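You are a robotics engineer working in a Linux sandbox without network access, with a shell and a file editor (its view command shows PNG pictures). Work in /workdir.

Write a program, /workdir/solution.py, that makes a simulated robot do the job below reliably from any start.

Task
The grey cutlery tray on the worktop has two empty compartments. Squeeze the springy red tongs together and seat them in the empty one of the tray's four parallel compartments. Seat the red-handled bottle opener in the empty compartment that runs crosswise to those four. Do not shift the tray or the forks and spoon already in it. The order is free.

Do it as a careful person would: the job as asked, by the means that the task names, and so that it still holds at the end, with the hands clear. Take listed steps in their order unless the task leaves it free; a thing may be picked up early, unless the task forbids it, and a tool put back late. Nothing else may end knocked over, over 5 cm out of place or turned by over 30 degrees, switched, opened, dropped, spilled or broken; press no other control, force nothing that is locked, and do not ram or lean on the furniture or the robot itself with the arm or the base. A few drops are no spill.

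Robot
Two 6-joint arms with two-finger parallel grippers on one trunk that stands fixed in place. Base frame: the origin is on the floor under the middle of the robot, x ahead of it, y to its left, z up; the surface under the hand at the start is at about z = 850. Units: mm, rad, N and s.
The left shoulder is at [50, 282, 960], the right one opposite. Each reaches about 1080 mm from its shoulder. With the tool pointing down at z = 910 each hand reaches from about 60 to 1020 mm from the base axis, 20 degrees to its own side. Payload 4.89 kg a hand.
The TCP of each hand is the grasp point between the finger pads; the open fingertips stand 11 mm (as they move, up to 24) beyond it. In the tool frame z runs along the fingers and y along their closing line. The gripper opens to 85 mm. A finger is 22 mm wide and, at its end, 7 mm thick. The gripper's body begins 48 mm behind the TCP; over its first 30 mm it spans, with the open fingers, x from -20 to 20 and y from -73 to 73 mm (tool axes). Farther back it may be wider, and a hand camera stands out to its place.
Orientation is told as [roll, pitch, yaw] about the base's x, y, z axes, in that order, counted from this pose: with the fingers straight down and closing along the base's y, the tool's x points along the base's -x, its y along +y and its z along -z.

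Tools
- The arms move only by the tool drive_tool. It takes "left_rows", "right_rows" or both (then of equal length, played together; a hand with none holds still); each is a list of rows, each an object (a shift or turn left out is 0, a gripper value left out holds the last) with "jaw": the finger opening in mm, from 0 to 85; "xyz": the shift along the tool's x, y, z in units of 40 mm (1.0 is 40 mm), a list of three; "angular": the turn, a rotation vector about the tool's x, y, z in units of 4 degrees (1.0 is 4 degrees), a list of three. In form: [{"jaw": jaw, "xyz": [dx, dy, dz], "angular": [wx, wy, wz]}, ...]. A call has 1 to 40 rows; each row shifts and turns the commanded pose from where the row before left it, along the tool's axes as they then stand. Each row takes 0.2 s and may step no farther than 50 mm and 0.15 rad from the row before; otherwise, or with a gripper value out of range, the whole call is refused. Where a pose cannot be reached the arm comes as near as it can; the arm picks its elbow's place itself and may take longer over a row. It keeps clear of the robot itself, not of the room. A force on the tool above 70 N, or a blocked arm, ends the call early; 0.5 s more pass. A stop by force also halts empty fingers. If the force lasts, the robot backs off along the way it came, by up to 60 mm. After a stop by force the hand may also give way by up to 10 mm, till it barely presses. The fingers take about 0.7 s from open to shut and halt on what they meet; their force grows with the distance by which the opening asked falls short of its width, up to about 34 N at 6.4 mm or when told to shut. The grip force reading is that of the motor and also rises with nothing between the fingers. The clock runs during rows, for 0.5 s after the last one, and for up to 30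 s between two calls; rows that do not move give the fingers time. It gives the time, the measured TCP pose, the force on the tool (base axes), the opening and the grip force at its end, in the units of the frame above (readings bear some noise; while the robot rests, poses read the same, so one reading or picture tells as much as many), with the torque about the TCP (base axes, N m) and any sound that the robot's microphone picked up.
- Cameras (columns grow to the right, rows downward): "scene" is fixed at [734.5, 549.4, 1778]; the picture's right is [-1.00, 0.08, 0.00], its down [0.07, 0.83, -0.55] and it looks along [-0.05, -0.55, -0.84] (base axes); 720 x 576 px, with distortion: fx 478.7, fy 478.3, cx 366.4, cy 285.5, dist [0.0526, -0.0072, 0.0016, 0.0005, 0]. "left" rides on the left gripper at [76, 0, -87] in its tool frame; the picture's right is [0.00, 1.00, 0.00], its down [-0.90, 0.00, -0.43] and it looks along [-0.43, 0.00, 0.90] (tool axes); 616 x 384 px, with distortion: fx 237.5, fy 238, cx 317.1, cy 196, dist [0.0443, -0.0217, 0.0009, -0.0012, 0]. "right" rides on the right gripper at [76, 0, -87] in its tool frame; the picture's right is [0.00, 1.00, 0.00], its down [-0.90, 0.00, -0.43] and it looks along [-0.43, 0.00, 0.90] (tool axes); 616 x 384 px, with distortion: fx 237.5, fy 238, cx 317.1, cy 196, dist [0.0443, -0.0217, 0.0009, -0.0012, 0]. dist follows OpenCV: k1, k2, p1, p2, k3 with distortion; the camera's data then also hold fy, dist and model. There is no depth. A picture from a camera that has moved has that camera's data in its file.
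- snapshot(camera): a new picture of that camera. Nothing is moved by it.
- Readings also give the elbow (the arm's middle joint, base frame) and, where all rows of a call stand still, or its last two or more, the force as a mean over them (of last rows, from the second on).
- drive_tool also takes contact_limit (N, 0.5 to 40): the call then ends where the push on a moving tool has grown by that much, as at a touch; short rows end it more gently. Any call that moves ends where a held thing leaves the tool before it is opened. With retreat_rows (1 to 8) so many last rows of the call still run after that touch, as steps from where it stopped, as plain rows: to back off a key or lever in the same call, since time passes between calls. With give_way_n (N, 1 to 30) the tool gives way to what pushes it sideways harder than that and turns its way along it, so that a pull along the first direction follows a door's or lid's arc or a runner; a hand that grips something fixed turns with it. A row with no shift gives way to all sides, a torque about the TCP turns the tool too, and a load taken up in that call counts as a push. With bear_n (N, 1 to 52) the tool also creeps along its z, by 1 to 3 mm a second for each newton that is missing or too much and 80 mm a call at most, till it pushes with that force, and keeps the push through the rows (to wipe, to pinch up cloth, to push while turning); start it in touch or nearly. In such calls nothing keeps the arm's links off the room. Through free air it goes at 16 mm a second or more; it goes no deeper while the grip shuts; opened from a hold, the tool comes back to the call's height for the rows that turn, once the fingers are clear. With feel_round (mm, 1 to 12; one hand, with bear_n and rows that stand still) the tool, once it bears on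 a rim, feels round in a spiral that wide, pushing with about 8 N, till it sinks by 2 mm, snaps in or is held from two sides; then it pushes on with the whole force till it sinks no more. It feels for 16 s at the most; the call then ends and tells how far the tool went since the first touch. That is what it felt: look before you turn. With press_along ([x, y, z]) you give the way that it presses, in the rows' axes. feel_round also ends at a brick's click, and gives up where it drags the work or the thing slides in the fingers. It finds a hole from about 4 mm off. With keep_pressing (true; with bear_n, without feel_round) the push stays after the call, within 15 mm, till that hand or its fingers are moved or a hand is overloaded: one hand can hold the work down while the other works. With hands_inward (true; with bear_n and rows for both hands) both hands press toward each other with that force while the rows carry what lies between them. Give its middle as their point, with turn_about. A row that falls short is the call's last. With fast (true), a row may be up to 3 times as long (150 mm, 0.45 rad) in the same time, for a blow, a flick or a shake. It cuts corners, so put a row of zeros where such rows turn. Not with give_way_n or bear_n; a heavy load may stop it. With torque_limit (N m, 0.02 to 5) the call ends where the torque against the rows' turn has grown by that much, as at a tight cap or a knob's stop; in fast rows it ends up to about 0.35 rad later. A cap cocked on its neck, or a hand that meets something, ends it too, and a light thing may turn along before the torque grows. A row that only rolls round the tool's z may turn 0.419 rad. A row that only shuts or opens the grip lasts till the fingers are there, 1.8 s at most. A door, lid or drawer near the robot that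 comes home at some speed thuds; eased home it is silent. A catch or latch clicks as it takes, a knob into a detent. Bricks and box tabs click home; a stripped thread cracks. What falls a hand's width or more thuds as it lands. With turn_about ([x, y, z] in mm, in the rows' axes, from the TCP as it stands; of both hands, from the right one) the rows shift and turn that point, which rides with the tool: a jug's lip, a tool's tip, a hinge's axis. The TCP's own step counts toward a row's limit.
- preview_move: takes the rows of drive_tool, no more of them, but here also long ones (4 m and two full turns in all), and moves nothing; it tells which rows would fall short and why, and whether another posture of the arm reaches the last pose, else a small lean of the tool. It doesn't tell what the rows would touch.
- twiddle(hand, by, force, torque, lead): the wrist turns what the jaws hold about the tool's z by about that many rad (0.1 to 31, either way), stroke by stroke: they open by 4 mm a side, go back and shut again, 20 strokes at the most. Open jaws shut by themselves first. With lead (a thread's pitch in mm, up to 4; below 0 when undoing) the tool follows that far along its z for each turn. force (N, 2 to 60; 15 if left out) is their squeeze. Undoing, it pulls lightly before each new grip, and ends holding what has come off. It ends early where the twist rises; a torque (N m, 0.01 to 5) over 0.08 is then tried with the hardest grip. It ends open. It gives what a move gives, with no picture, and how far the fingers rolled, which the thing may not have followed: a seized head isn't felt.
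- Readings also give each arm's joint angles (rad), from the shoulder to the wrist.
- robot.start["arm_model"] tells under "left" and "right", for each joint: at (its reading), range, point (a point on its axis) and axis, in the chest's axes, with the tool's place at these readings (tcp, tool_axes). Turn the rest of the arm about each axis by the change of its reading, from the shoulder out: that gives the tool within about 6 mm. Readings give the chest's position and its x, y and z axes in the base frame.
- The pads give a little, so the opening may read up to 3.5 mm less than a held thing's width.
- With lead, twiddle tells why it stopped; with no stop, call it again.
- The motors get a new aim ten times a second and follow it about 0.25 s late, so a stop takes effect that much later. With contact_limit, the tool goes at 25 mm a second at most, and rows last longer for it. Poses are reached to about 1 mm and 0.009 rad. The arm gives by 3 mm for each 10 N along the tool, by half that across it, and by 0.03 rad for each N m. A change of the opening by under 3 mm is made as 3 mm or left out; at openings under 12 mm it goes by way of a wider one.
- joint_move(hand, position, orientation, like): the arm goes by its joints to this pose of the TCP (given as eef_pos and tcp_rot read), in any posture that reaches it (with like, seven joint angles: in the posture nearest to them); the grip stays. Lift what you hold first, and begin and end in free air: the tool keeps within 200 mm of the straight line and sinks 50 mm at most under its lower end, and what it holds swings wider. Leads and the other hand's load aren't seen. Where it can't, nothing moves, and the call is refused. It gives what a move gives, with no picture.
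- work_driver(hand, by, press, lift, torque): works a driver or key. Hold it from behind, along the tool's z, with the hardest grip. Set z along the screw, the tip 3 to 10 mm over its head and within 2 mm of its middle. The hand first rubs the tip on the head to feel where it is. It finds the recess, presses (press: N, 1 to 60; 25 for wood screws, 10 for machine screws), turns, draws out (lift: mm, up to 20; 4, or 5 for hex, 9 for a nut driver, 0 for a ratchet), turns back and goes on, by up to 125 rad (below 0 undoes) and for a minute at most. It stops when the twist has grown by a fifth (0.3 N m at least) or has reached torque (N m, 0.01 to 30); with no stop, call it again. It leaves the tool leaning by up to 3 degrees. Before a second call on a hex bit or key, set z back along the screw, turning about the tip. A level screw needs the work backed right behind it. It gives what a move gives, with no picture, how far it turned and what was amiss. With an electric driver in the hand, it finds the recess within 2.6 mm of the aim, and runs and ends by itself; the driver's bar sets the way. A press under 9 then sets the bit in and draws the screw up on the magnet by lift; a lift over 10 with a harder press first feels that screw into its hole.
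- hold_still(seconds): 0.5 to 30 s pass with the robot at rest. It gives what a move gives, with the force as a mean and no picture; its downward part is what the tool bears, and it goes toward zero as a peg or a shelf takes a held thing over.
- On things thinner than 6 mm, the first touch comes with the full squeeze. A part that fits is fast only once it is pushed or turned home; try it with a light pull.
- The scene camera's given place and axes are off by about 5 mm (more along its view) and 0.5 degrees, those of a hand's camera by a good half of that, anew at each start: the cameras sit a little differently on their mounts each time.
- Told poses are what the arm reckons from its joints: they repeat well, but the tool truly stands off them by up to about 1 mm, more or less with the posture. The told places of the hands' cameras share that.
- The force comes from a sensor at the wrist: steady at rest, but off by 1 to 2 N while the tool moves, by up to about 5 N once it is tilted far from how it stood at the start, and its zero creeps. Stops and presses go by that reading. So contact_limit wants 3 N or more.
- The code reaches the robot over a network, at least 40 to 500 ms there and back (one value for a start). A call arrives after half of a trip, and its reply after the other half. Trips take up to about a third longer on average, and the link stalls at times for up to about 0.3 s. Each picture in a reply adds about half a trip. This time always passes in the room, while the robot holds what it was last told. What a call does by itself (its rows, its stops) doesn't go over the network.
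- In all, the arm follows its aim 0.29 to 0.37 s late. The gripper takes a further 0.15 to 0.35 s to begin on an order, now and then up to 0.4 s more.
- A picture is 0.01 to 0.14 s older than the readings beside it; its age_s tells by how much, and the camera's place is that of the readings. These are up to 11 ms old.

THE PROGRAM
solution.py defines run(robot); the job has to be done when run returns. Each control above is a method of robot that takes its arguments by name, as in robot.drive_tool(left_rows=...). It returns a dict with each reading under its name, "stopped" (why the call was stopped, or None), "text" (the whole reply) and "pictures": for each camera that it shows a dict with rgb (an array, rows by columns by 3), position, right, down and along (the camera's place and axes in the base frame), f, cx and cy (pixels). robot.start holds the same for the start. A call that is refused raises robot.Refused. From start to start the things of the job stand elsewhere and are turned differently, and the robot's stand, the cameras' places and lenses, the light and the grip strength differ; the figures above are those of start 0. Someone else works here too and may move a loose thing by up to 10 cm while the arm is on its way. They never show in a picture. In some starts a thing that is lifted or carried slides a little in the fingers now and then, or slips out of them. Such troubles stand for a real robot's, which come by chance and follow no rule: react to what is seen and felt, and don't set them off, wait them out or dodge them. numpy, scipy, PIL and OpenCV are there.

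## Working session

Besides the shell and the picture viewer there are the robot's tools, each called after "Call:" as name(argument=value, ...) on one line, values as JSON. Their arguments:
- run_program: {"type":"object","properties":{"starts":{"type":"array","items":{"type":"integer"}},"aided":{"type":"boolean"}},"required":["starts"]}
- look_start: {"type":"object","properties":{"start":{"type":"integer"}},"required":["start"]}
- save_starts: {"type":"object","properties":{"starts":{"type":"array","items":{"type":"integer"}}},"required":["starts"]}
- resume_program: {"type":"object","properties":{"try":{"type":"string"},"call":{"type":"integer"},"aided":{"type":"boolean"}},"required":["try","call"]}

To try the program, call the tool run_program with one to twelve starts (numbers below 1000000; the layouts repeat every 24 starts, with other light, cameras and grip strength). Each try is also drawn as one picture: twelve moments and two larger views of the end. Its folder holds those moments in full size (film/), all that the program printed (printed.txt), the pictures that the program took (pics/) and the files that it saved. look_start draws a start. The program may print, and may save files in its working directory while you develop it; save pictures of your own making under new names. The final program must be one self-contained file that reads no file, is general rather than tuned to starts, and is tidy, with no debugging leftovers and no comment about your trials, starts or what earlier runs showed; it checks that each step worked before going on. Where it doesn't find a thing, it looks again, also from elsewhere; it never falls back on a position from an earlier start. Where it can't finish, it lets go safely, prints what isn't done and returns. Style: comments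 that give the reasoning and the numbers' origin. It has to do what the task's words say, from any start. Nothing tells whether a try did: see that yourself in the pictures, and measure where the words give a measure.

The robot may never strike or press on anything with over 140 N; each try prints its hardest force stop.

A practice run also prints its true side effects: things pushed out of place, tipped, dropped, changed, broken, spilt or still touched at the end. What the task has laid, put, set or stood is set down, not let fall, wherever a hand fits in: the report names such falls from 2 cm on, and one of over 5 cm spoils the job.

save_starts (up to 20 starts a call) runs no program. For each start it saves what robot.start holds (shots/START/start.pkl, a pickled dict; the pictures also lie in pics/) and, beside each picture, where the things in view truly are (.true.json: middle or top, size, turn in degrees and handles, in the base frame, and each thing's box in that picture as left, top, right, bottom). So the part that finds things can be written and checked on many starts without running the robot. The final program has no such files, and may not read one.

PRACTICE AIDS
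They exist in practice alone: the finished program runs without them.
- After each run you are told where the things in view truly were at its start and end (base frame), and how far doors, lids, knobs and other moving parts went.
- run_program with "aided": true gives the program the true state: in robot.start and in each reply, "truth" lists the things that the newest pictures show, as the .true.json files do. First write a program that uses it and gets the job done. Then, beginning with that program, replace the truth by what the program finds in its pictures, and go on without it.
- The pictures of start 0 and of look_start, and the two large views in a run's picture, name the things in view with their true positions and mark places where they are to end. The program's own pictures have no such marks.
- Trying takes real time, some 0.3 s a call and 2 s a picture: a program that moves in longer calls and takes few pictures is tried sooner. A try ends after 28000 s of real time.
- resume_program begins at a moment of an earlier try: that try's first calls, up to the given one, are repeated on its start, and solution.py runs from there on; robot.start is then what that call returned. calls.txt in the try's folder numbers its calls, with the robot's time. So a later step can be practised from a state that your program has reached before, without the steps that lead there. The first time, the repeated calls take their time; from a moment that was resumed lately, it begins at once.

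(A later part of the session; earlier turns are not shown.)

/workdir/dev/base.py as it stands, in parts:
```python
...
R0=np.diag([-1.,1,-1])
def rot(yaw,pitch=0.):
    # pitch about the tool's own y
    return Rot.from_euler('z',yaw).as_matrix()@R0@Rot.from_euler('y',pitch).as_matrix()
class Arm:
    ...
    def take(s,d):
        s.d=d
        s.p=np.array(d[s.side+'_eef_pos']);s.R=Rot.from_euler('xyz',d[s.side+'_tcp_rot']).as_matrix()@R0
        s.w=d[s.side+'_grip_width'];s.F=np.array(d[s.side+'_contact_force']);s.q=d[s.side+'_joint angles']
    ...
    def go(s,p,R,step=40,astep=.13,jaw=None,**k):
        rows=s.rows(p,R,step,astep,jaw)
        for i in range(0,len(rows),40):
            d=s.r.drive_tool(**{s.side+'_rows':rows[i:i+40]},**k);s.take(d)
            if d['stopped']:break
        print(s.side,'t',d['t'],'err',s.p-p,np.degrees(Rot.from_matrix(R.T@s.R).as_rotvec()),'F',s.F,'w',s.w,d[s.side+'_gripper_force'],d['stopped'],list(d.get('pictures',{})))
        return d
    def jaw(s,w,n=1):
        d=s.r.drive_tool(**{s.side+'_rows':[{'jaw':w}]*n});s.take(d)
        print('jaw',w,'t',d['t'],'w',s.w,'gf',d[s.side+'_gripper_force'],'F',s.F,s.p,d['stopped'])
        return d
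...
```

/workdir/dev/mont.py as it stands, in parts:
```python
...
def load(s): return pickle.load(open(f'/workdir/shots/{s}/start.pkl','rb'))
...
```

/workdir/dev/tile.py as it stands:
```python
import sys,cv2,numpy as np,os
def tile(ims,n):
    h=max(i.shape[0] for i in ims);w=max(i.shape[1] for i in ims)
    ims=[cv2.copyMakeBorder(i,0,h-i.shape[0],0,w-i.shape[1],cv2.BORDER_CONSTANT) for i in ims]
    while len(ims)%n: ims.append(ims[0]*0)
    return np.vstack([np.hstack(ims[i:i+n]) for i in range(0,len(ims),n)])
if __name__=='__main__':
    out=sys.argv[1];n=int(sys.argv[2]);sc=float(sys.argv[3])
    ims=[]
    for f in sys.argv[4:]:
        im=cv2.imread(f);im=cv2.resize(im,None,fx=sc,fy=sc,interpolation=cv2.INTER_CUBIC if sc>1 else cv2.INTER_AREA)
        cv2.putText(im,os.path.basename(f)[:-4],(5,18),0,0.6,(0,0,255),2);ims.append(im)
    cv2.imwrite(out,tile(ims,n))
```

```bash
cd /workdir/runs/009_start15; head -32 printed.txt | cut -c1-140
```

```text
920 [ 692.7 -122.   920.2] [-0.2  0.7 -0.9] [-0.09 -0.07  0.02]
905 [ 691.6 -121.8  905. ] [ 0.4  0.6 -0.6] [-0.07  0.02  0.01]
895 [ 691.8 -122.8  895.4] [-0.3  0.1 -0.7] [ 0.   -0.05  0.01]
888 [ 692.1 -121.9  887.8] [-0.2  0.3 -1. ] [-0.04 -0.06  0.02]
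886 [ 692.3 -121.8  886.1] [-0.4 -0.3 -1.1] [ 0.05 -0.08  0.01]
884 [ 692.3 -121.7  883.8] [-0.3  0.2 -0.8] [-0.03 -0.08  0.01]
883 [ 691.3 -121.7  883.8] [-1.   0.3  0.5] [-0.06 -0.16  0.01]
    [([676.0, -122.0, 869.0], -180.0, 0, [854.0, 884.0]), ([710.0, -20.0, 875.0], -90.0, 0, [850.0, 900.0])]
[ 691.8 -122.9  883.6] [0.7 0.2 0. ] [ 0.03  0.06 -0.02]
    [([676.0, -121.0, 869.0], 173.0, 0, [854.0, 884.0]), ([710.0, -20.0, 875.0], -90.0, 0, [850.0, 900.0])]
jaw 25 t 68.9 w 25.6 gf 2.8 F [ 0.  -0.2  0.3] [ 691.9 -122.9  882.9] None
    [([676.0, -128.0, 869.0], 176.0, 0, [854.0, 884.0]), ([710.0, -20.0, 875.0], -90.0, 0, [850.0, 900.0])]
jaw 32 t 71.2 w 33.2 gf 2.2 F [ 0.7  0.5 -0.4] [ 692.  -122.7  882.8] None
    [([676.0, -132.0, 869.0], 176.0, 0, [854.0, 884.0]), ([710.0, -20.0, 875.0], -90.0, 0, [850.0, 900.0])]
jaw 37 t 73.4 w 36.8 gf 0.0 F [-0.3  0.2  0.3] [ 692.  -122.6  883.1] None
    [([676.0, -132.0, 869.0], 176.0, 0, [854.0, 884.0]), ([710.0, -20.0, 875.0], -90.0, 0, [850.0, 900.0])]
jaw 41 t 75.6 w 38.4 gf 0.1 F [-0.1 -2.9  0.9] [ 692.1 -123.1  883.4] None
    [([676.0, -132.0, 869.0], 176.0, 0, [854.0, 884.0]), ([710.0, -20.0, 875.0], -90.0, 0, [850.0, 900.0])]
jaw 45 t 82.2 w 38.4 gf 0.0 F [0.  0.4 0.2] [ 692.1 -123.   883.6] None
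    [([676.0, -132.0, 869.0], 176.0, 0, [854.0, 884.0]), ([710.0, -20.0, 875.0], -90.0, 0, [850.0, 900.0])]
jaw 49 t 89.0 w 39.7 gf 0.0 F [-0.9 -3.   3. ] [ 692.1 -123.3  883.8] None
    [([676.0, -132.0, 869.0], 176.0, 0, [854.0, 884.0]), ([710.0, -20.0, 875.0], -90.0, 0, [850.0, 900.0])]
jaw 53 t 96.0 w 39.7 gf 0.1 F [-0.3 -0.3  0.1] [ 692.1 -123.3  883.8] None
    [([677.0, -132.0, 869.0], 176.0, 0, [854.0, 884.0]), ([710.0, -20.0, 875.0], -90.0, 0, [850.0, 900.0])]
jaw 43 t 97.9 w 39.7 gf 0.0 F [ 0.  -0.2 -0.1] [ 692.1 -123.3  883.8] None
right t 100.3 err [ 0.  -0.9 -0.9] [-0.63 -0.17  0.17] F [-0.1 -0.2  0. ] w 42.8 0.0 None []
    [([676.0, -132.0, 869.0], 177.0, 0, [854.0, 884.0]), ([709.0, -20.0, 875.0], -90.0, 0, [850.0, 900.0])]
right t 104.2 err [-0.2  0.7  0.1] [ 0.06  0.17 -0.01] F [-0.3 -0.4 -0.1] w 84.8 0.0 None []
    [([676.0, -132.0, 869.0], 177.0, 0, [854.0, 884.0]), ([709.0, -20.0, 875.0], -90.0, 0, [850.0, 900.0])]
right t 108.0 err [-0.5  0.4 -0.4] [-0.23  0.    0.  ] F [ 0.   0.1 -0.4] w 84.8 0.1 None []
left t 109.7 err [ 0.58 -0.62  0.7 ] [ 0.12 -0.06 -0.03] F [-0.2 -0.1  0.3] w 55.2 0.0 None []
left t 111.3 err [-0.02  0.78  0.  ] [ 0.11 -0.   -0.09] F [-0.5  0.1  0.4] w 55.2 0.1 None []
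```

```bash
cd /workdir; cat dev/base.py > solution.py; cat >> solution.py <<'E'
def run(robot):
    import builtins
    pr=builtins.print
    R=Arm(robot,'right');Rt=rot(0);out=[]
    R.go([690,-122,960],Rt,jaw=20);R.go([690,-122,960],Rt)
    c=R.p.copy();E=[]
    rng=np.random.default_rng(0)
    for k in range(24):
        dl=np.array([0,0,-2.]) if k<8 else (np.array([1,0,0.]) if k<12 else rng.normal(size=3)*(3 if k<20 else 0))
        c=c+dl;d=robot.drive_tool(right_rows=[{'xyz':list(R0.T@dl/40)}]+[{}]*(0 if k%2 else 3));R.take(d)
        E.append(np.r_[R.p-c,np.degrees(d['right_tcp_rot']),R.F,d['right_moment'],d['t']])
    for z in [915,905,900,895,890,887,884,881]:
        R.go([690,-122,z],Rt,step=10);R.jaw(70,2);out.append((R.p[2],R.w,R.F[1]));R.jaw(20,2)
    R.go([690,-122,960],Rt)
    pr('\n'*3);pr(np.array(E));pr(np.array(out).T)
E
grep -n "snapshot" runs/006_start15/calls.txt | head -5
```

```text
3:3 5.1 s snapshot
5:5 6.5 s snapshot
7:7 8.1 s snapshot
9:9 10.1 s snapshot
11:11 13.7 s snapshot
```

Call:
resume_program(try="006_start15", call=8)

```text
start 15: the program ran to its end; ended at 104 s after 51 calls; force stops 0; side effects: none; picture: runs/010_start15/film.png
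truly, at the start (base frame, mm): tongs middle [594.0, -315.0, 865.0], turned -99.0 degrees; cutlery tray top [677.0, -122.0, 854.0], turned -90.0 degrees; bottle opener middle [560.0, 363.0, 862.0], turned 170.0 degrees; cutlery tray top [848.0, -20.0, 854.0], turned -90.0 degrees; cereal bowl middle [760.0, 270.0, 884.0], turned -90.0 degrees; fork middle [665.0, 96.0, 865.0], turned 0.0 degrees; tumbler middle [715.0, -340.0, 896.0], turned -90.0 degrees; fork middle [687.0, 68.0, 865.0], turned 0.0 degrees; sponge middle [730.0, 430.0, 866.0]; fork middle [659.0, 0.0, 865.0], turned 0.0 degrees; fork middle [695.0, 28.0, 865.0], turned 0.0 degrees; mug middle [725.0, -510.0, 897.0], turned -110.0 degrees; spoon middle [665.0, -53.0, 863.0], turned 2.0 degrees
truly, at the end (base frame, mm): tongs middle [594.0, -315.0, 865.0], turned -99.0 degrees; cutlery tray top [676.0, -122.0, 854.0], turned -90.0 degrees; bottle opener middle [560.0, 363.0, 862.0], turned 170.0 degrees; cutlery tray top [848.0, -20.0, 854.0], turned -90.0 degrees; spoon middle [664.0, -54.0, 863.0], turned 2.0 degrees; cutlery tray middle [710.0, -20.0, 875.0], turned -90.0 degrees; fork middle [658.0, -1.0, 865.0], turned 1.0 degrees; fork middle [694.0, 27.0, 865.0], turned 1.0 degrees; fork middle [686.0, 65.0, 865.0], turned 1.0 degrees; tumbler middle [715.0, -340.0, 896.0], turned -90.0 degrees; fork middle [665.0, 93.0, 865.0], turned 1.0 degrees; toaster cancel button middle [825.0, -340.0, 888.0], slid to -0.0 (shut 0.0, open 2.0); top right drawer middle [642.0, -118.0, 689.0], slid to 0.0 (shut 0.0, open 400.0); sponge middle [730.0, 430.0, 866.0]; toaster browning dial middle [822.0, -400.0, 888.0], turned to 100.0 degrees (shut 0.0, open 250.0); cereal bowl middle [760.0, 270.0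, 884.0], turned -90.0 degrees
truly, parts that move: toaster cancel button slides from 0 (shut) to 2 (open) mm: -0 at the start, -0 to -0 on the way, -0 at the end; top right drawer slides from 0 (shut) to 400 (open) mm: 0 at the start, 0 to 0 on the way, 0 at the end; toaster browning dial turns from 0 (shut) to 250 (open) degrees: 100 at the start, 100 to 100 on the way, 100 at the end; toaster lever slides from 0 (shut) to 76 (open) mm: -0 at the start, -0 to -0 on the way, -0 at the end
94.0 w 20.4 gf 0.0 F [-0.5  0.1  0. ] [ 689.3 -121.9  884.3] None
right t 95.1 err [0.1 0.  0.3] [ 0.11 -0.11 -0.11] F [0.3 0.1 0. ] w 20.4 0.0 None []
jaw 70 t 101.2 w 38.0 gf 0.0 F [-0.7 -1.7  5. ] [ 690.1 -122.7  883. ] None
jaw 20 t 102.8 w 19.9 gf 0.1 F [-0.3  0.3 -0.2] [ 690.3 -122.   881. ] None
right t 104.1 err [-0.4  0.1  0.2] [ 0.29  0.11 -0.  ] F [-0.1  0.  -0.2] w 19.9 0.0 None []




[[-0.2   0.3  -0.2  -0.06  0.    0.11  0.    0.2   0.3  -0.02  0.    0.02 14.3 ]
 [-0.1   0.3  -0.1  -0.06  0.    0.11 -0.1   0.2   0.   -0.01  0.01  0.02 15.3 ]
 [ 0.1   0.2  -0.1  -0.06  0.    0.11  0.1   0.2   0.2  -0.01  0.02  0.01 17.  ]
 [ 0.    0.1   0.   -0.06  0.    0.11  0.    0.2   0.   -0.02  0.01  0.   18.1 ]
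 [ 0.    0.2  -0.1  -0.06  0.    0.11 -0.1   0.2   0.6  -0.02 -0.01  0.01 19.8 ]
 [-0.2   0.1  -0.1  -0.06  0.    0.11  0.1   0.4   0.1  -0.05  0.02  0.   20.8 ]
 [ 0.    0.   -0.1  -0.06  0.    0.11  0.1   0.2   0.5  -0.02  0.03  0.   22.5 ]
 [-0.1   0.2   0.   -0.06  0.    0.11  0.    0.4   0.7  -0.05  0.01  0.02 23.6 ]
 [-0.1  -0.1  -0.2  -0.06  0.    0.11 -0.2   0.3   0.4  -0.04 -0.02  0.02 25.3 ]
 [-0.1   0.1   0.2  -0.06  0.    0.11 -0.4   0.1   0.2  -0.01 -0.06  0.01 26.3 ]
 [ 0.1   0.1  -0.2  -0.06  0.    0.11  0.    0.4   0.1  -0.06  0.01  0.01 28.  ]
 [-0.2   0.    0.   -0.06  0.    0.11 -0.2   0.2   0.2  -0.03 -0.02  0.01 29.1 ]
 [-0.48  0.4  -0.02 -0.06  0.    0.11 -0.1   0.1   0.    0.   -0.01  0.   30.8 ]
 [ 0.21 -0.1  -0.31 -0.06  0.    0.11 -0.3  -0.1   0.1   0.01 -0.04  0.   31.8 ]
 [-0.6   0.16  0.11 -0.06  0.    0.11 -0.3  -0.1   0.3   0.01 -0.04  0.   33.5 ]
 [ 0.19 -0.07 -0.02  0.   -0.11  0.11 -0.1  -0.3   0.2   0.04 -0.01  0.   34.6 ]
 [-0.43  0.09  0.32 -0.06  0.    0.11  0.4   0.    0.6   0.02  0.05  0.01 36.2 ]
 [-0.44  0.62  0.27 -0.06 -0.11  0.11  0.1   0.2   0.    0.    0.01  0.01 37.3 ]
 [-0.47  0.39 -0.65 -0.06  0.    0.11  0.4  -0.1  -0.3   0.03  0.06 -0.01 39.  ]
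 [-0.37  0.09 -0.3  -0.06  0.    0.11 -0.3   0.3   0.3  -0.05 -0.03  0.01 40.  ]
 [-0.47  0.09 -0.3  -0.06  0.    0.11 -0.3   0.    0.1  -0.02 -0.02  0.   41.7 ]
 [-0.47  0.09 -0.3  -0.06  0.    0.11 -0.2   0.    0.2   0.   -0.02  0.01 42.8 ]
 [-0.47  0.09 -0.3  -0.06  0.    0.11 -0.3   0.    0.    0.   -0.03  0.01 44.5 ]
 [-0.47  0.09 -0.3  -0.06  0.    0.11 -0.2  -0.1  -0.1   0.01 -0.02  0.01 45.6 ]]
[[915.6 905.4 901.8 896.9 892.1 886.6 884.2 883. ]
 [ 70.8  73.3  70.3  68.5  71.6  40.7  39.7  38. ]
 [  0.5   0.4   2.    2.7   1.1   0.7  -0.5  -1.7]]
```

```bash
cd /workdir; cat dev/base.py > solution.py; cat >> solution.py <<'E'
def run(robot):
    import builtins
    pr=builtins.print
    R=Arm(robot,'right');Rt=rot(0);out=[]
    R.go([690,-122,960],Rt,jaw=34);R.go([690,-122,960],Rt)
    for pit,z,sg in [(0,898,-1),(0,892,-1),(0,889,-1),(0,886,-1),(0,883,-1),(0,886,1),(.3,892,-1),(.3,889,-1),(.3,886,-1),(.3,889,1)]:
        Rt=rot(0,pit)
        R.go([690,-122,z+3],Rt,step=10);R.go([690,-122,z],Rt);F0=R.F[1]
        for k in range(16):
            d=robot.drive_tool(right_rows=[{'xyz':list(Rt.T@[0,sg*.7,0]/40)}]);R.take(d)
            if abs(R.F[1]-F0)>1.1:break
        out.append((pit,R.p[2],R.w,R.p[1]+122,R.F[1]-F0,33-abs(R.p[1]+122)-R.w/2));R.go([690,-122,z],Rt)
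    R.go([690,-122,960],Rt)
    pr('\n'*3);pr(np.array(out))
E
```

```text
(no output)
```

Call:
resume_program(try="006_start15", call=8)

```text
start 15: the program ran to its end; ended at 98 s after 80 calls; force stops 0; side effects: none; picture: runs/011_start15/film.png
truly, at the start (base frame, mm): tongs middle [594.0, -315.0, 865.0], turned -99.0 degrees; cutlery tray top [677.0, -122.0, 854.0], turned -90.0 degrees; bottle opener middle [560.0, 363.0, 862.0], turned 170.0 degrees; cutlery tray top [848.0, -20.0, 854.0], turned -90.0 degrees; cereal bowl middle [760.0, 270.0, 884.0], turned -90.0 degrees; fork middle [665.0, 96.0, 865.0], turned 0.0 degrees; tumbler middle [715.0, -340.0, 896.0], turned -90.0 degrees; fork middle [687.0, 68.0, 865.0], turned 0.0 degrees; sponge middle [730.0, 430.0, 866.0]; fork middle [659.0, 0.0, 865.0], turned 0.0 degrees; fork middle [695.0, 28.0, 865.0], turned 0.0 degrees; mug middle [725.0, -510.0, 897.0], turned -110.0 degrees; spoon middle [665.0, -53.0, 863.0], turned 2.0 degrees
truly, at the end (base frame, mm): tongs middle [594.0, -315.0, 865.0], turned -99.0 degrees; cutlery tray top [677.0, -122.0, 854.0], turned -90.0 degrees; bottle opener middle [560.0, 363.0, 862.0], turned 170.0 degrees; cutlery tray top [848.0, -20.0, 854.0], turned -90.0 degrees; spoon middle [665.0, -53.0, 863.0], turned 2.0 degrees; cutlery tray middle [710.0, -20.0, 875.0], turned -90.0 degrees; fork middle [659.0, 0.0, 865.0], turned 0.0 degrees; fork middle [695.0, 28.0, 865.0], turned 0.0 degrees; fork middle [687.0, 68.0, 865.0], turned 0.0 degrees; tumbler middle [715.0, -340.0, 896.0], turned -90.0 degrees; fork middle [665.0, 96.0, 865.0], turned 0.0 degrees; toaster cancel button middle [825.0, -340.0, 888.0],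 slid to -0.0 (shut 0.0, open 2.0); toaster browning dial middle [822.0, -400.0, 888.0], turned to 100.0 degrees (shut 0.0, open 250.0); sponge middle [730.0, 430.0, 866.0]; toaster lever middle [931.0, -370.0, 976.0], slid to -0.0 (shut 0.0, open 76.0); cereal bowl middle [760.0, 270.0, 884.0], turned -90.0 degrees
truly, parts that move: toaster cancel button slides from 0 (shut) to 2 (open) mm: -0 at the start, -0 to -0 on the way, -0 at the end; toaster browning dial turns from 0 (shut) to 250 (open) degrees: 100 at the start, 100 to 100 on the way, 100 at the end; toaster lever slides from 0 (shut) to 76 (open) mm: -0 at the start, -0 to -0 on the way, -0 at the end
one []
right t 42.8 err [-0.3 -0.4 -0.6] [ 0.17 -0.17  0.  ] F [ 0.  -0.4  0.2] w 34.0 0.2 None []
right t 43.9 err [-0.3 -0.1  0.5] [ 0.11  0.29 -0.  ] F [ 0.  -0.1  0. ] w 34.0 0.2 None []
right t 44.9 err [ 0.8 -0.4 -0.5] [-0.29 -0.11 -0.  ] F [-0.2  0.3 -0.5] w 34.0 0.1 None []
right t 52.5 err [ 0.6 -0.8  0.4] [-0.23 -0.11 -0.  ] F [0.  0.3 0. ] w 34.0 0.1 None []
right t 53.6 err [-0.3  0.4  0.5] [ 0.29 -0.06  0.  ] F [-0.2 -0.2  0. ] w 34.0 0.1 None []
right t 54.7 err [-0.4  0.3 -0.6] [ 0.29 -0.06  0.  ] F [0.  0.  0.1] w 34.0 0.2 None []
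right t 57.9 err [ 0.4  0.2 -0.2] [-0.11  0.4   0.  ] F [-0.2  0.2 -0.1] w 34.0 0.1 None []
right t 59.0 err [0.4 0.  0. ] [-0.11 -0.11 -0.  ] F [-0.1  0.2 -0.2] w 34.0 0.1 None []
right t 60.0 err [-0.5  0.  -0.3] [-0.11 -0.11 -0.  ] F [-0.2  0.  -0.4] w 34.0 0.1 None []
right t 64.3 err [-0.3  0.5 -0.2] [-0.23 -0.11 -0.  ] F [0.  0.1 0.1] w 34.0 0.0 None []
right t 65.8 err [-0.2 -0.1  1. ] [ 0.26  0.29 -0.11] F [ 0.8  0.7 -0.8] w 34.0 0.1 None []
right t 66.9 err [ 0.5 -0.1 -0.8] [ 0.17 -0.11  0.  ] F [ 0.1  0.4 -0.9] w 34.0 0.0 None []
right t 74.3 err [0.3 0.  0.4] [ 0.08 -0.11  0.49] F [ 0.3  0.3 -0.9] w 34.0 0.1 None []
right t 75.4 err [0.3 0.  0.4] [-0.35 -0.11 -0.16] F [ 0.4  0.6 -1.1] w 34.0 0.0 None []
right t 76.5 err [-0.2  0.  -0.7] [ 0.15  0.4  -0.11] F [ 0.3  1.1 -1. ] w 34.0 0.2 None []
right t 84.0 err [-0.5 -0.3  0.3] [ 0.15 -0.11 -0.11] F [ 0.5  0.6 -0.8] w 34.0 0.0 None []
right t 85.0 err [ 0.5 -0.2  0.5] [ 0.15 -0.11 -0.11] F [ 0.5  0.7 -0.7] w 34.0 0.1 None []
right t 86.1 err [ 0.4 -0.1 -0.2] [-0.45 -0.12  0.16] F [ 0.5  0.8 -0.8] w 34.0 0.1 None []
right t 90.4 err [-0.4 -1.1  0. ] [-0.28  0.34  0.16] F [ 0.2  0.8 -0.3] w 34.0 0.1 None []
right t 91.5 err [ 0.4  0.  -0.6] [ 0.47 -0.17 -0.22] F [ 0.5  0.6 -0.4] w 34.0 0.0 None []
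right t 92.5 err [-0.6  0.2  0.4] [-0.18 -0.17  0.22] F [ 0.2  0.4 -0.5] w 34.0 0.2 None []
right t 96.8 err [-0.4  1.1 -0.2] [-0.18  0.34  0.22] F [ 0.4  0.9 -0.9] w 34.0 0.2 None []
right t 98.1 err [ 0.5 -1.  -1. ] [ 0.01 -0.17 -0.22] F [ 0.   0.8 -0.7] w 34.0 0.1 None []




[[  0.  897.4  33.6  -4.6   1.6  11.6]
 [  0.  891.2  33.6  -4.1   1.2  12.1]
 [  0.  889.5  33.6  -4.1   2.5  12.1]
 [  0.  885.5  33.6  -3.7   2.1  12.5]
 [  0.  882.8  33.6  -1.4   1.4  14.8]
 [  0.  885.9  33.6   1.4  -1.9  14.8]
 [  0.3 891.1  33.6  -4.    2.2  12.2]
 [  0.3 888.2  33.6  -4.2   2.   12. ]
 [  0.3 885.8  33.6  -1.    2.4  15.2]
 [  0.3 889.9  33.6   1.8  -2.2  14.4]]
```

```bash
cd /workdir/runs/009_start15/pics; python3 /workdir/dev/tile.py /workdir/dev/m0.png 3 1 $(ls *_right.png | tail -9 | sed -n '2p;3p;8p;9p') $(ls *_left.png | tail -6 | sed -n '1p;2p;4p;5p;6p')
```

```text
(no output)
```

View /workdir/dev/m0.png

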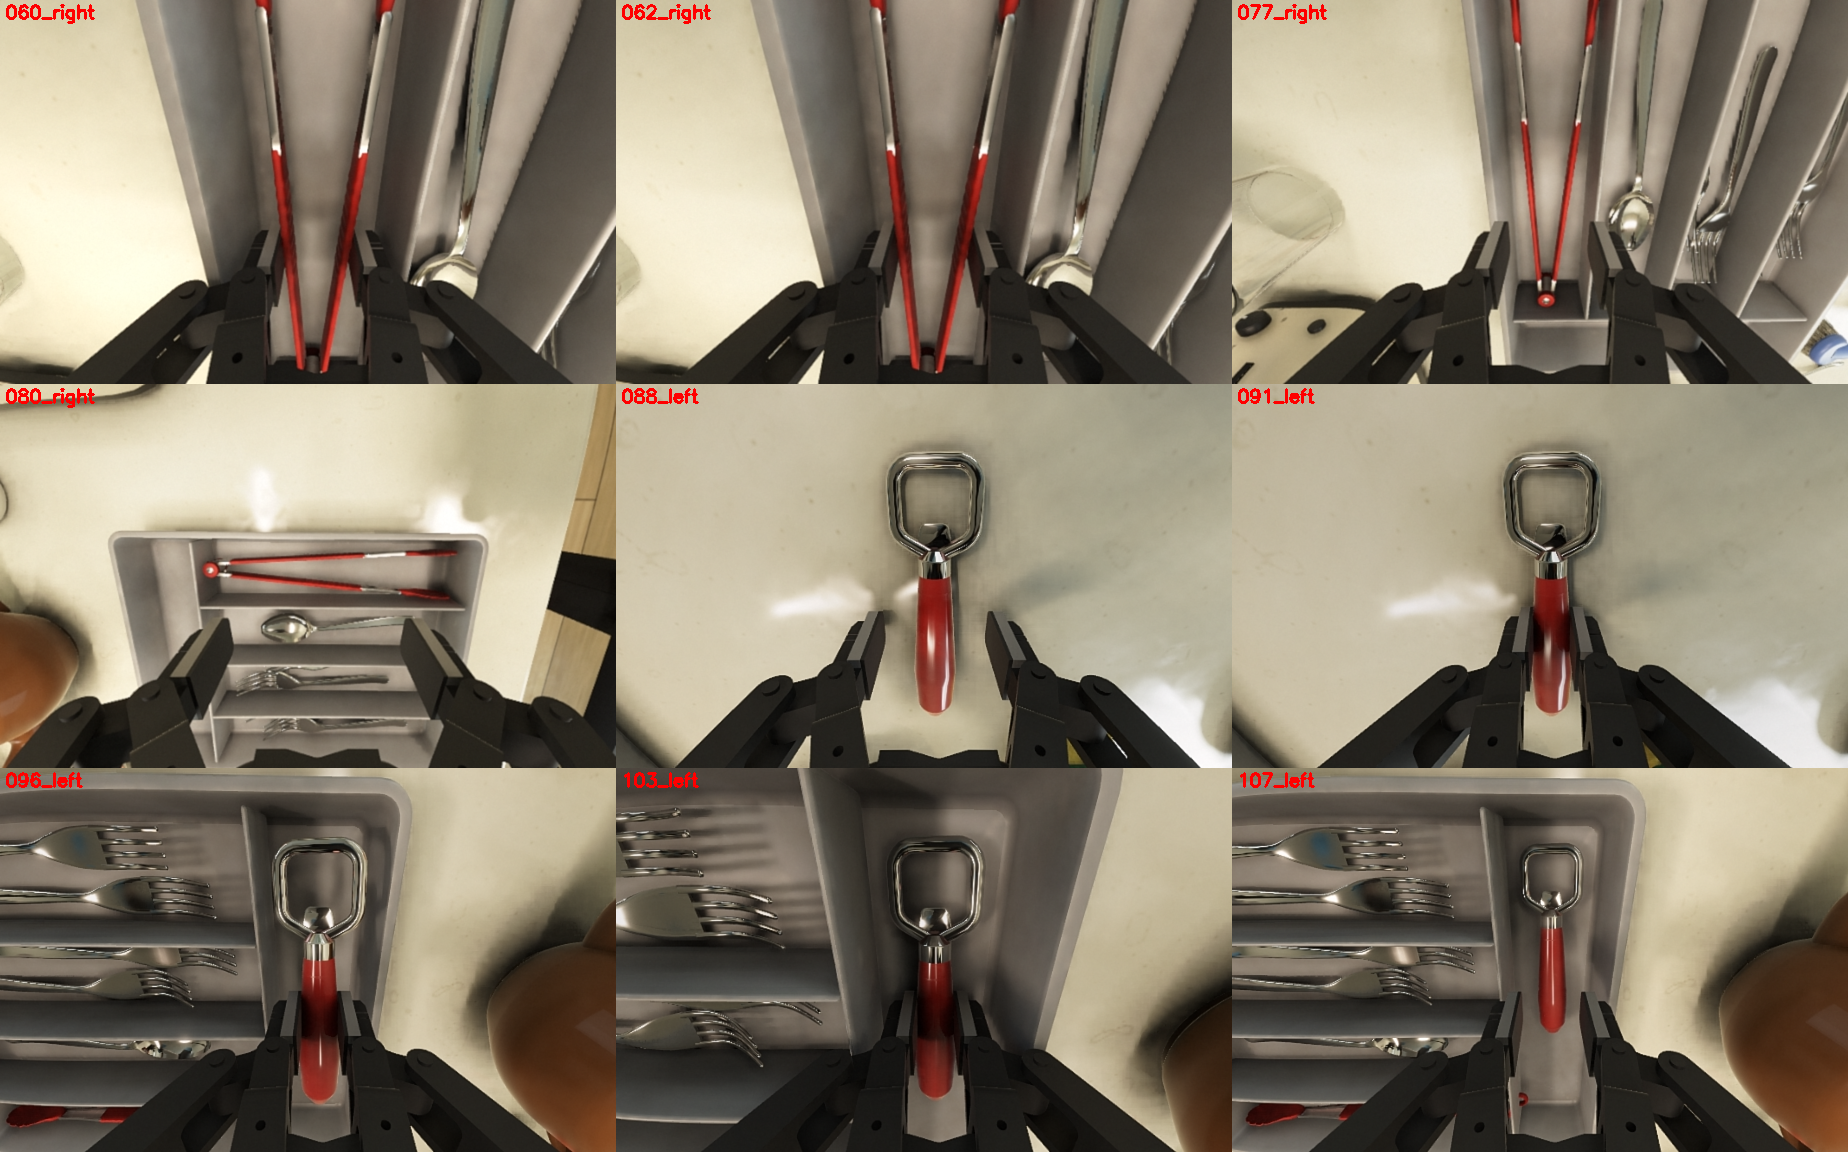

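```bash
cd /workdir/dev
cat > t4.py <<'E'
import json,numpy as np
from scipy.spatial.transform import Rotation as Rot
R0=np.diag([-1.,1,-1])
def rot(yaw,pitch=0.): return Rot.from_euler('z',yaw).as_matrix()@R0@Rot.from_euler('y',pitch).as_matrix()
def u(a): return np.array([np.cos(a),np.sin(a),0])
def kin(side,p,R):
    sg=1 if side=='left' else -1
    W=p-242*R[:,2]-[60,420*sg,960];rho=np.hypot(*W[:2]);phi=np.arctan2(W[1],W[0])+sg*np.arcsin(134/rho)
    r,n=u(phi),u(phi+np.pi/2);a=np.cross(R[:,2],n);a/=np.linalg.norm(a);V=W-100*a
    return np.hypot(V@r,V[2]),np.degrees(np.arctan2(-R[:,0]@np.cross(a,R[:,2]),-R[:,0]@a))
def truth(s):
    T={}
    for c in ['scene','left','right']:
        for t in json.load(open(f'/workdir/shots/{s}/pics/000_{c}.true.json'))['things']:
            k=t['name']
            if 'top' in t and k=='cutlery tray':k='g1' if t['size'][0]<100 else 'g2'
            if k=='mug' and k in T and T[k]['centre'][1]>t['centre'][1]:continue
            T[k]=t
    y=np.radians(T['g2']['yaw']);T['tray']=np.r_[(np.array(T['g2']['top'])-138*u(y+np.pi/2))[:2],y]
    if 'cutlery tray' in T:T['tray'][:2]=T['cutlery tray']['centre'][:2]
    return T
if __name__=='__main__':
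  for s in range(24):
    T=truth(s);y=np.radians(T['tongs']['yaw']);H=np.array(T['tongs']['centre'])-126.5*u(y)-16.5*u(y+np.pi/2);g=H+100*u(y);g[2]=882
    def rel(t): d=np.array(t['centre'])-g;return int(d@u(y)),int(d@u(y+np.pi/2))
    tr=T['tray'];d=g-[tr[0],tr[1],0];dt=np.hypot(max(abs(d@u(tr[2]))-145,0),max(abs(d@u(tr[2]+np.pi/2))-180,0))
    o=f"{s:2d} tum{rel(T['tumbler'])} tray {dt:.0f} pick %.0f %.0f |"%kin('right',g,rot(y+np.pi,.15))
    for fl in(0,1):
        ty=tr[2]+np.pi/2+fl*np.pi;G=np.array(T['g1']['top'])-28*u(ty);G[2]=990
        o+=' '+' '.join('%.0f/%.0f'%kin('right',G,rot(ty+np.pi,p)) for p in(0,.3))+' |'
    y=np.radians(T['bottle opener']['yaw']);g=np.array(T['bottle opener']['centre'])-12*u(y);d=np.array(T['cereal bowl']['centre'])-g
    o+=f" bowl {np.hypot(*d[:2])-75:.0f} R:%.0f "%kin('right',g+[0,0,100],rot(0))[0]
    G=np.array(T['g2']['top']);G[2]=960
    o+=' L %.0f R %.0f'%tuple(min(kin(a,G+k*u(tr[2]),rot(0))[0] for k in(-55,0,55)) for a in('left','right'))
    print(o)
E
python3 t4.py
```

```text
 0 tum(27, -137) tray 255 pick 515 -53 | 859/-34 919/-30 | 820/144 764/143 | bowl 133 R:895  L 631 R 609
 1 tum(43, -122) tray 84 pick 503 178 | 725/-31 786/-28 | 687/146 629/144 | bowl 142 R:778  L 515 R 479
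 2 tum(-111, 190) tray 81 pick 400 26 | 570/164 500/162 | 615/-15 686/-13 | bowl 168 R:865  L 761 R 744
 3 tum(202, 90) tray 212 pick 318 175 | 731/-24 798/-21 | 688/154 624/153 | bowl 272 R:862  L 493 R 486
 4 tum(57, 238) tray 180 pick 374 133 | 687/-113 646/-108 | 717/64 762/58 | bowl 174 R:994  L 568 R 695
 5 tum(1, 190) tray 176 pick 387 101 | 690/-34 748/-30 | 654/143 600/140 | bowl 172 R:888  L 488 R 448
 6 tum(-123, 131) tray 111 pick 450 28 | 591/169 517/168 | 639/-10 713/-9 | bowl 165 R:867  L 826 R 770
 7 tum(-4, -158) tray 174 pick 419 -69 | 593/166 521/165 | 639/-13 712/-11 | bowl 255 R:832  L 802 R 770
 8 tum(-39, 253) tray 175 pick 376 94 | 828/-15 901/-13 | 780/164 709/163 | bowl 247 R:678  L 659 R 588
 9 tum(205, -56) tray 287 pick 317 -112 | 593/159 526/158 | 637/-19 706/-17 | bowl 146 R:743  L 740 R 766
10 tum(-39, -237) tray 319 pick 474 -15 | 634/170 559/169 | 682/-9 757/-8 | bowl 191 R:712  L 869 R 815
11 tum(-73, 115) tray 193 pick 404 93 | 689/-16 760/-14 | 642/162 573/161 | bowl 201 R:916  L 524 R 451
12 tum(-115, 230) tray 131 pick 336 79 | 682/-94 664/-88 | 697/81 721/76 | bowl 175 R:724  L 566 R 614
13 tum(-165, -53) tray 117 pick 439 -20 | 481/171 406/170 | 525/-8 598/-7 | bowl 134 R:794  L 725 R 650
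14 tum(56, 170) tray 158 pick 461 98 | 673/162 603/161 | 719/-17 790/-15 | bowl 195 R:847  L 829 R 852
15 tum(32, 139) tray 121 pick 468 77 | 610/165 539/164 | 657/-14 729/-12 | bowl 134 R:859  L 804 R 788
16 tum(126, -88) tray 86 pick 430 176 | 610/165 539/164 | 657/-14 729/-12 | bowl 121 R:742  L 804 R 788
17 tum(121, 207) tray 190 pick 384 120 | 673/162 603/161 | 719/-17 790/-15 | bowl 215 R:858  L 829 R 852
18 tum(133, -213) tray 216 pick 312 -90 | 591/169 517/168 | 639/-10 713/-9 | bowl 176 R:797  L 826 R 770
19 tum(165, -116) tray 223 pick 432 -97 | 858/-17 930/-15 | 810/161 741/161 | bowl 230 R:779  L 628 R 615
20 tum(102, -189) tray 320 pick 406 -57 | 519/167 447/165 | 564/-12 635/-10 | bowl 84 R:848  L 710 R 690
21 tum(-49, -111) tray 205 pick 426 -55 | 735/-39 789/-35 | 701/138 651/136 | bowl 238 R:851  L 426 R 492
22 tum(-113, 115) tray 193 pick 447 105 | 692/-56 727/-50 | 673/120 644/116 | bowl 99 R:815  L 543 R 484
23 tum(143, -175) tray 339 pick 374 -58 | 705/-41 757/-36 | 674/136 627/133 | bowl 241 R:805  L 415 R 469
```

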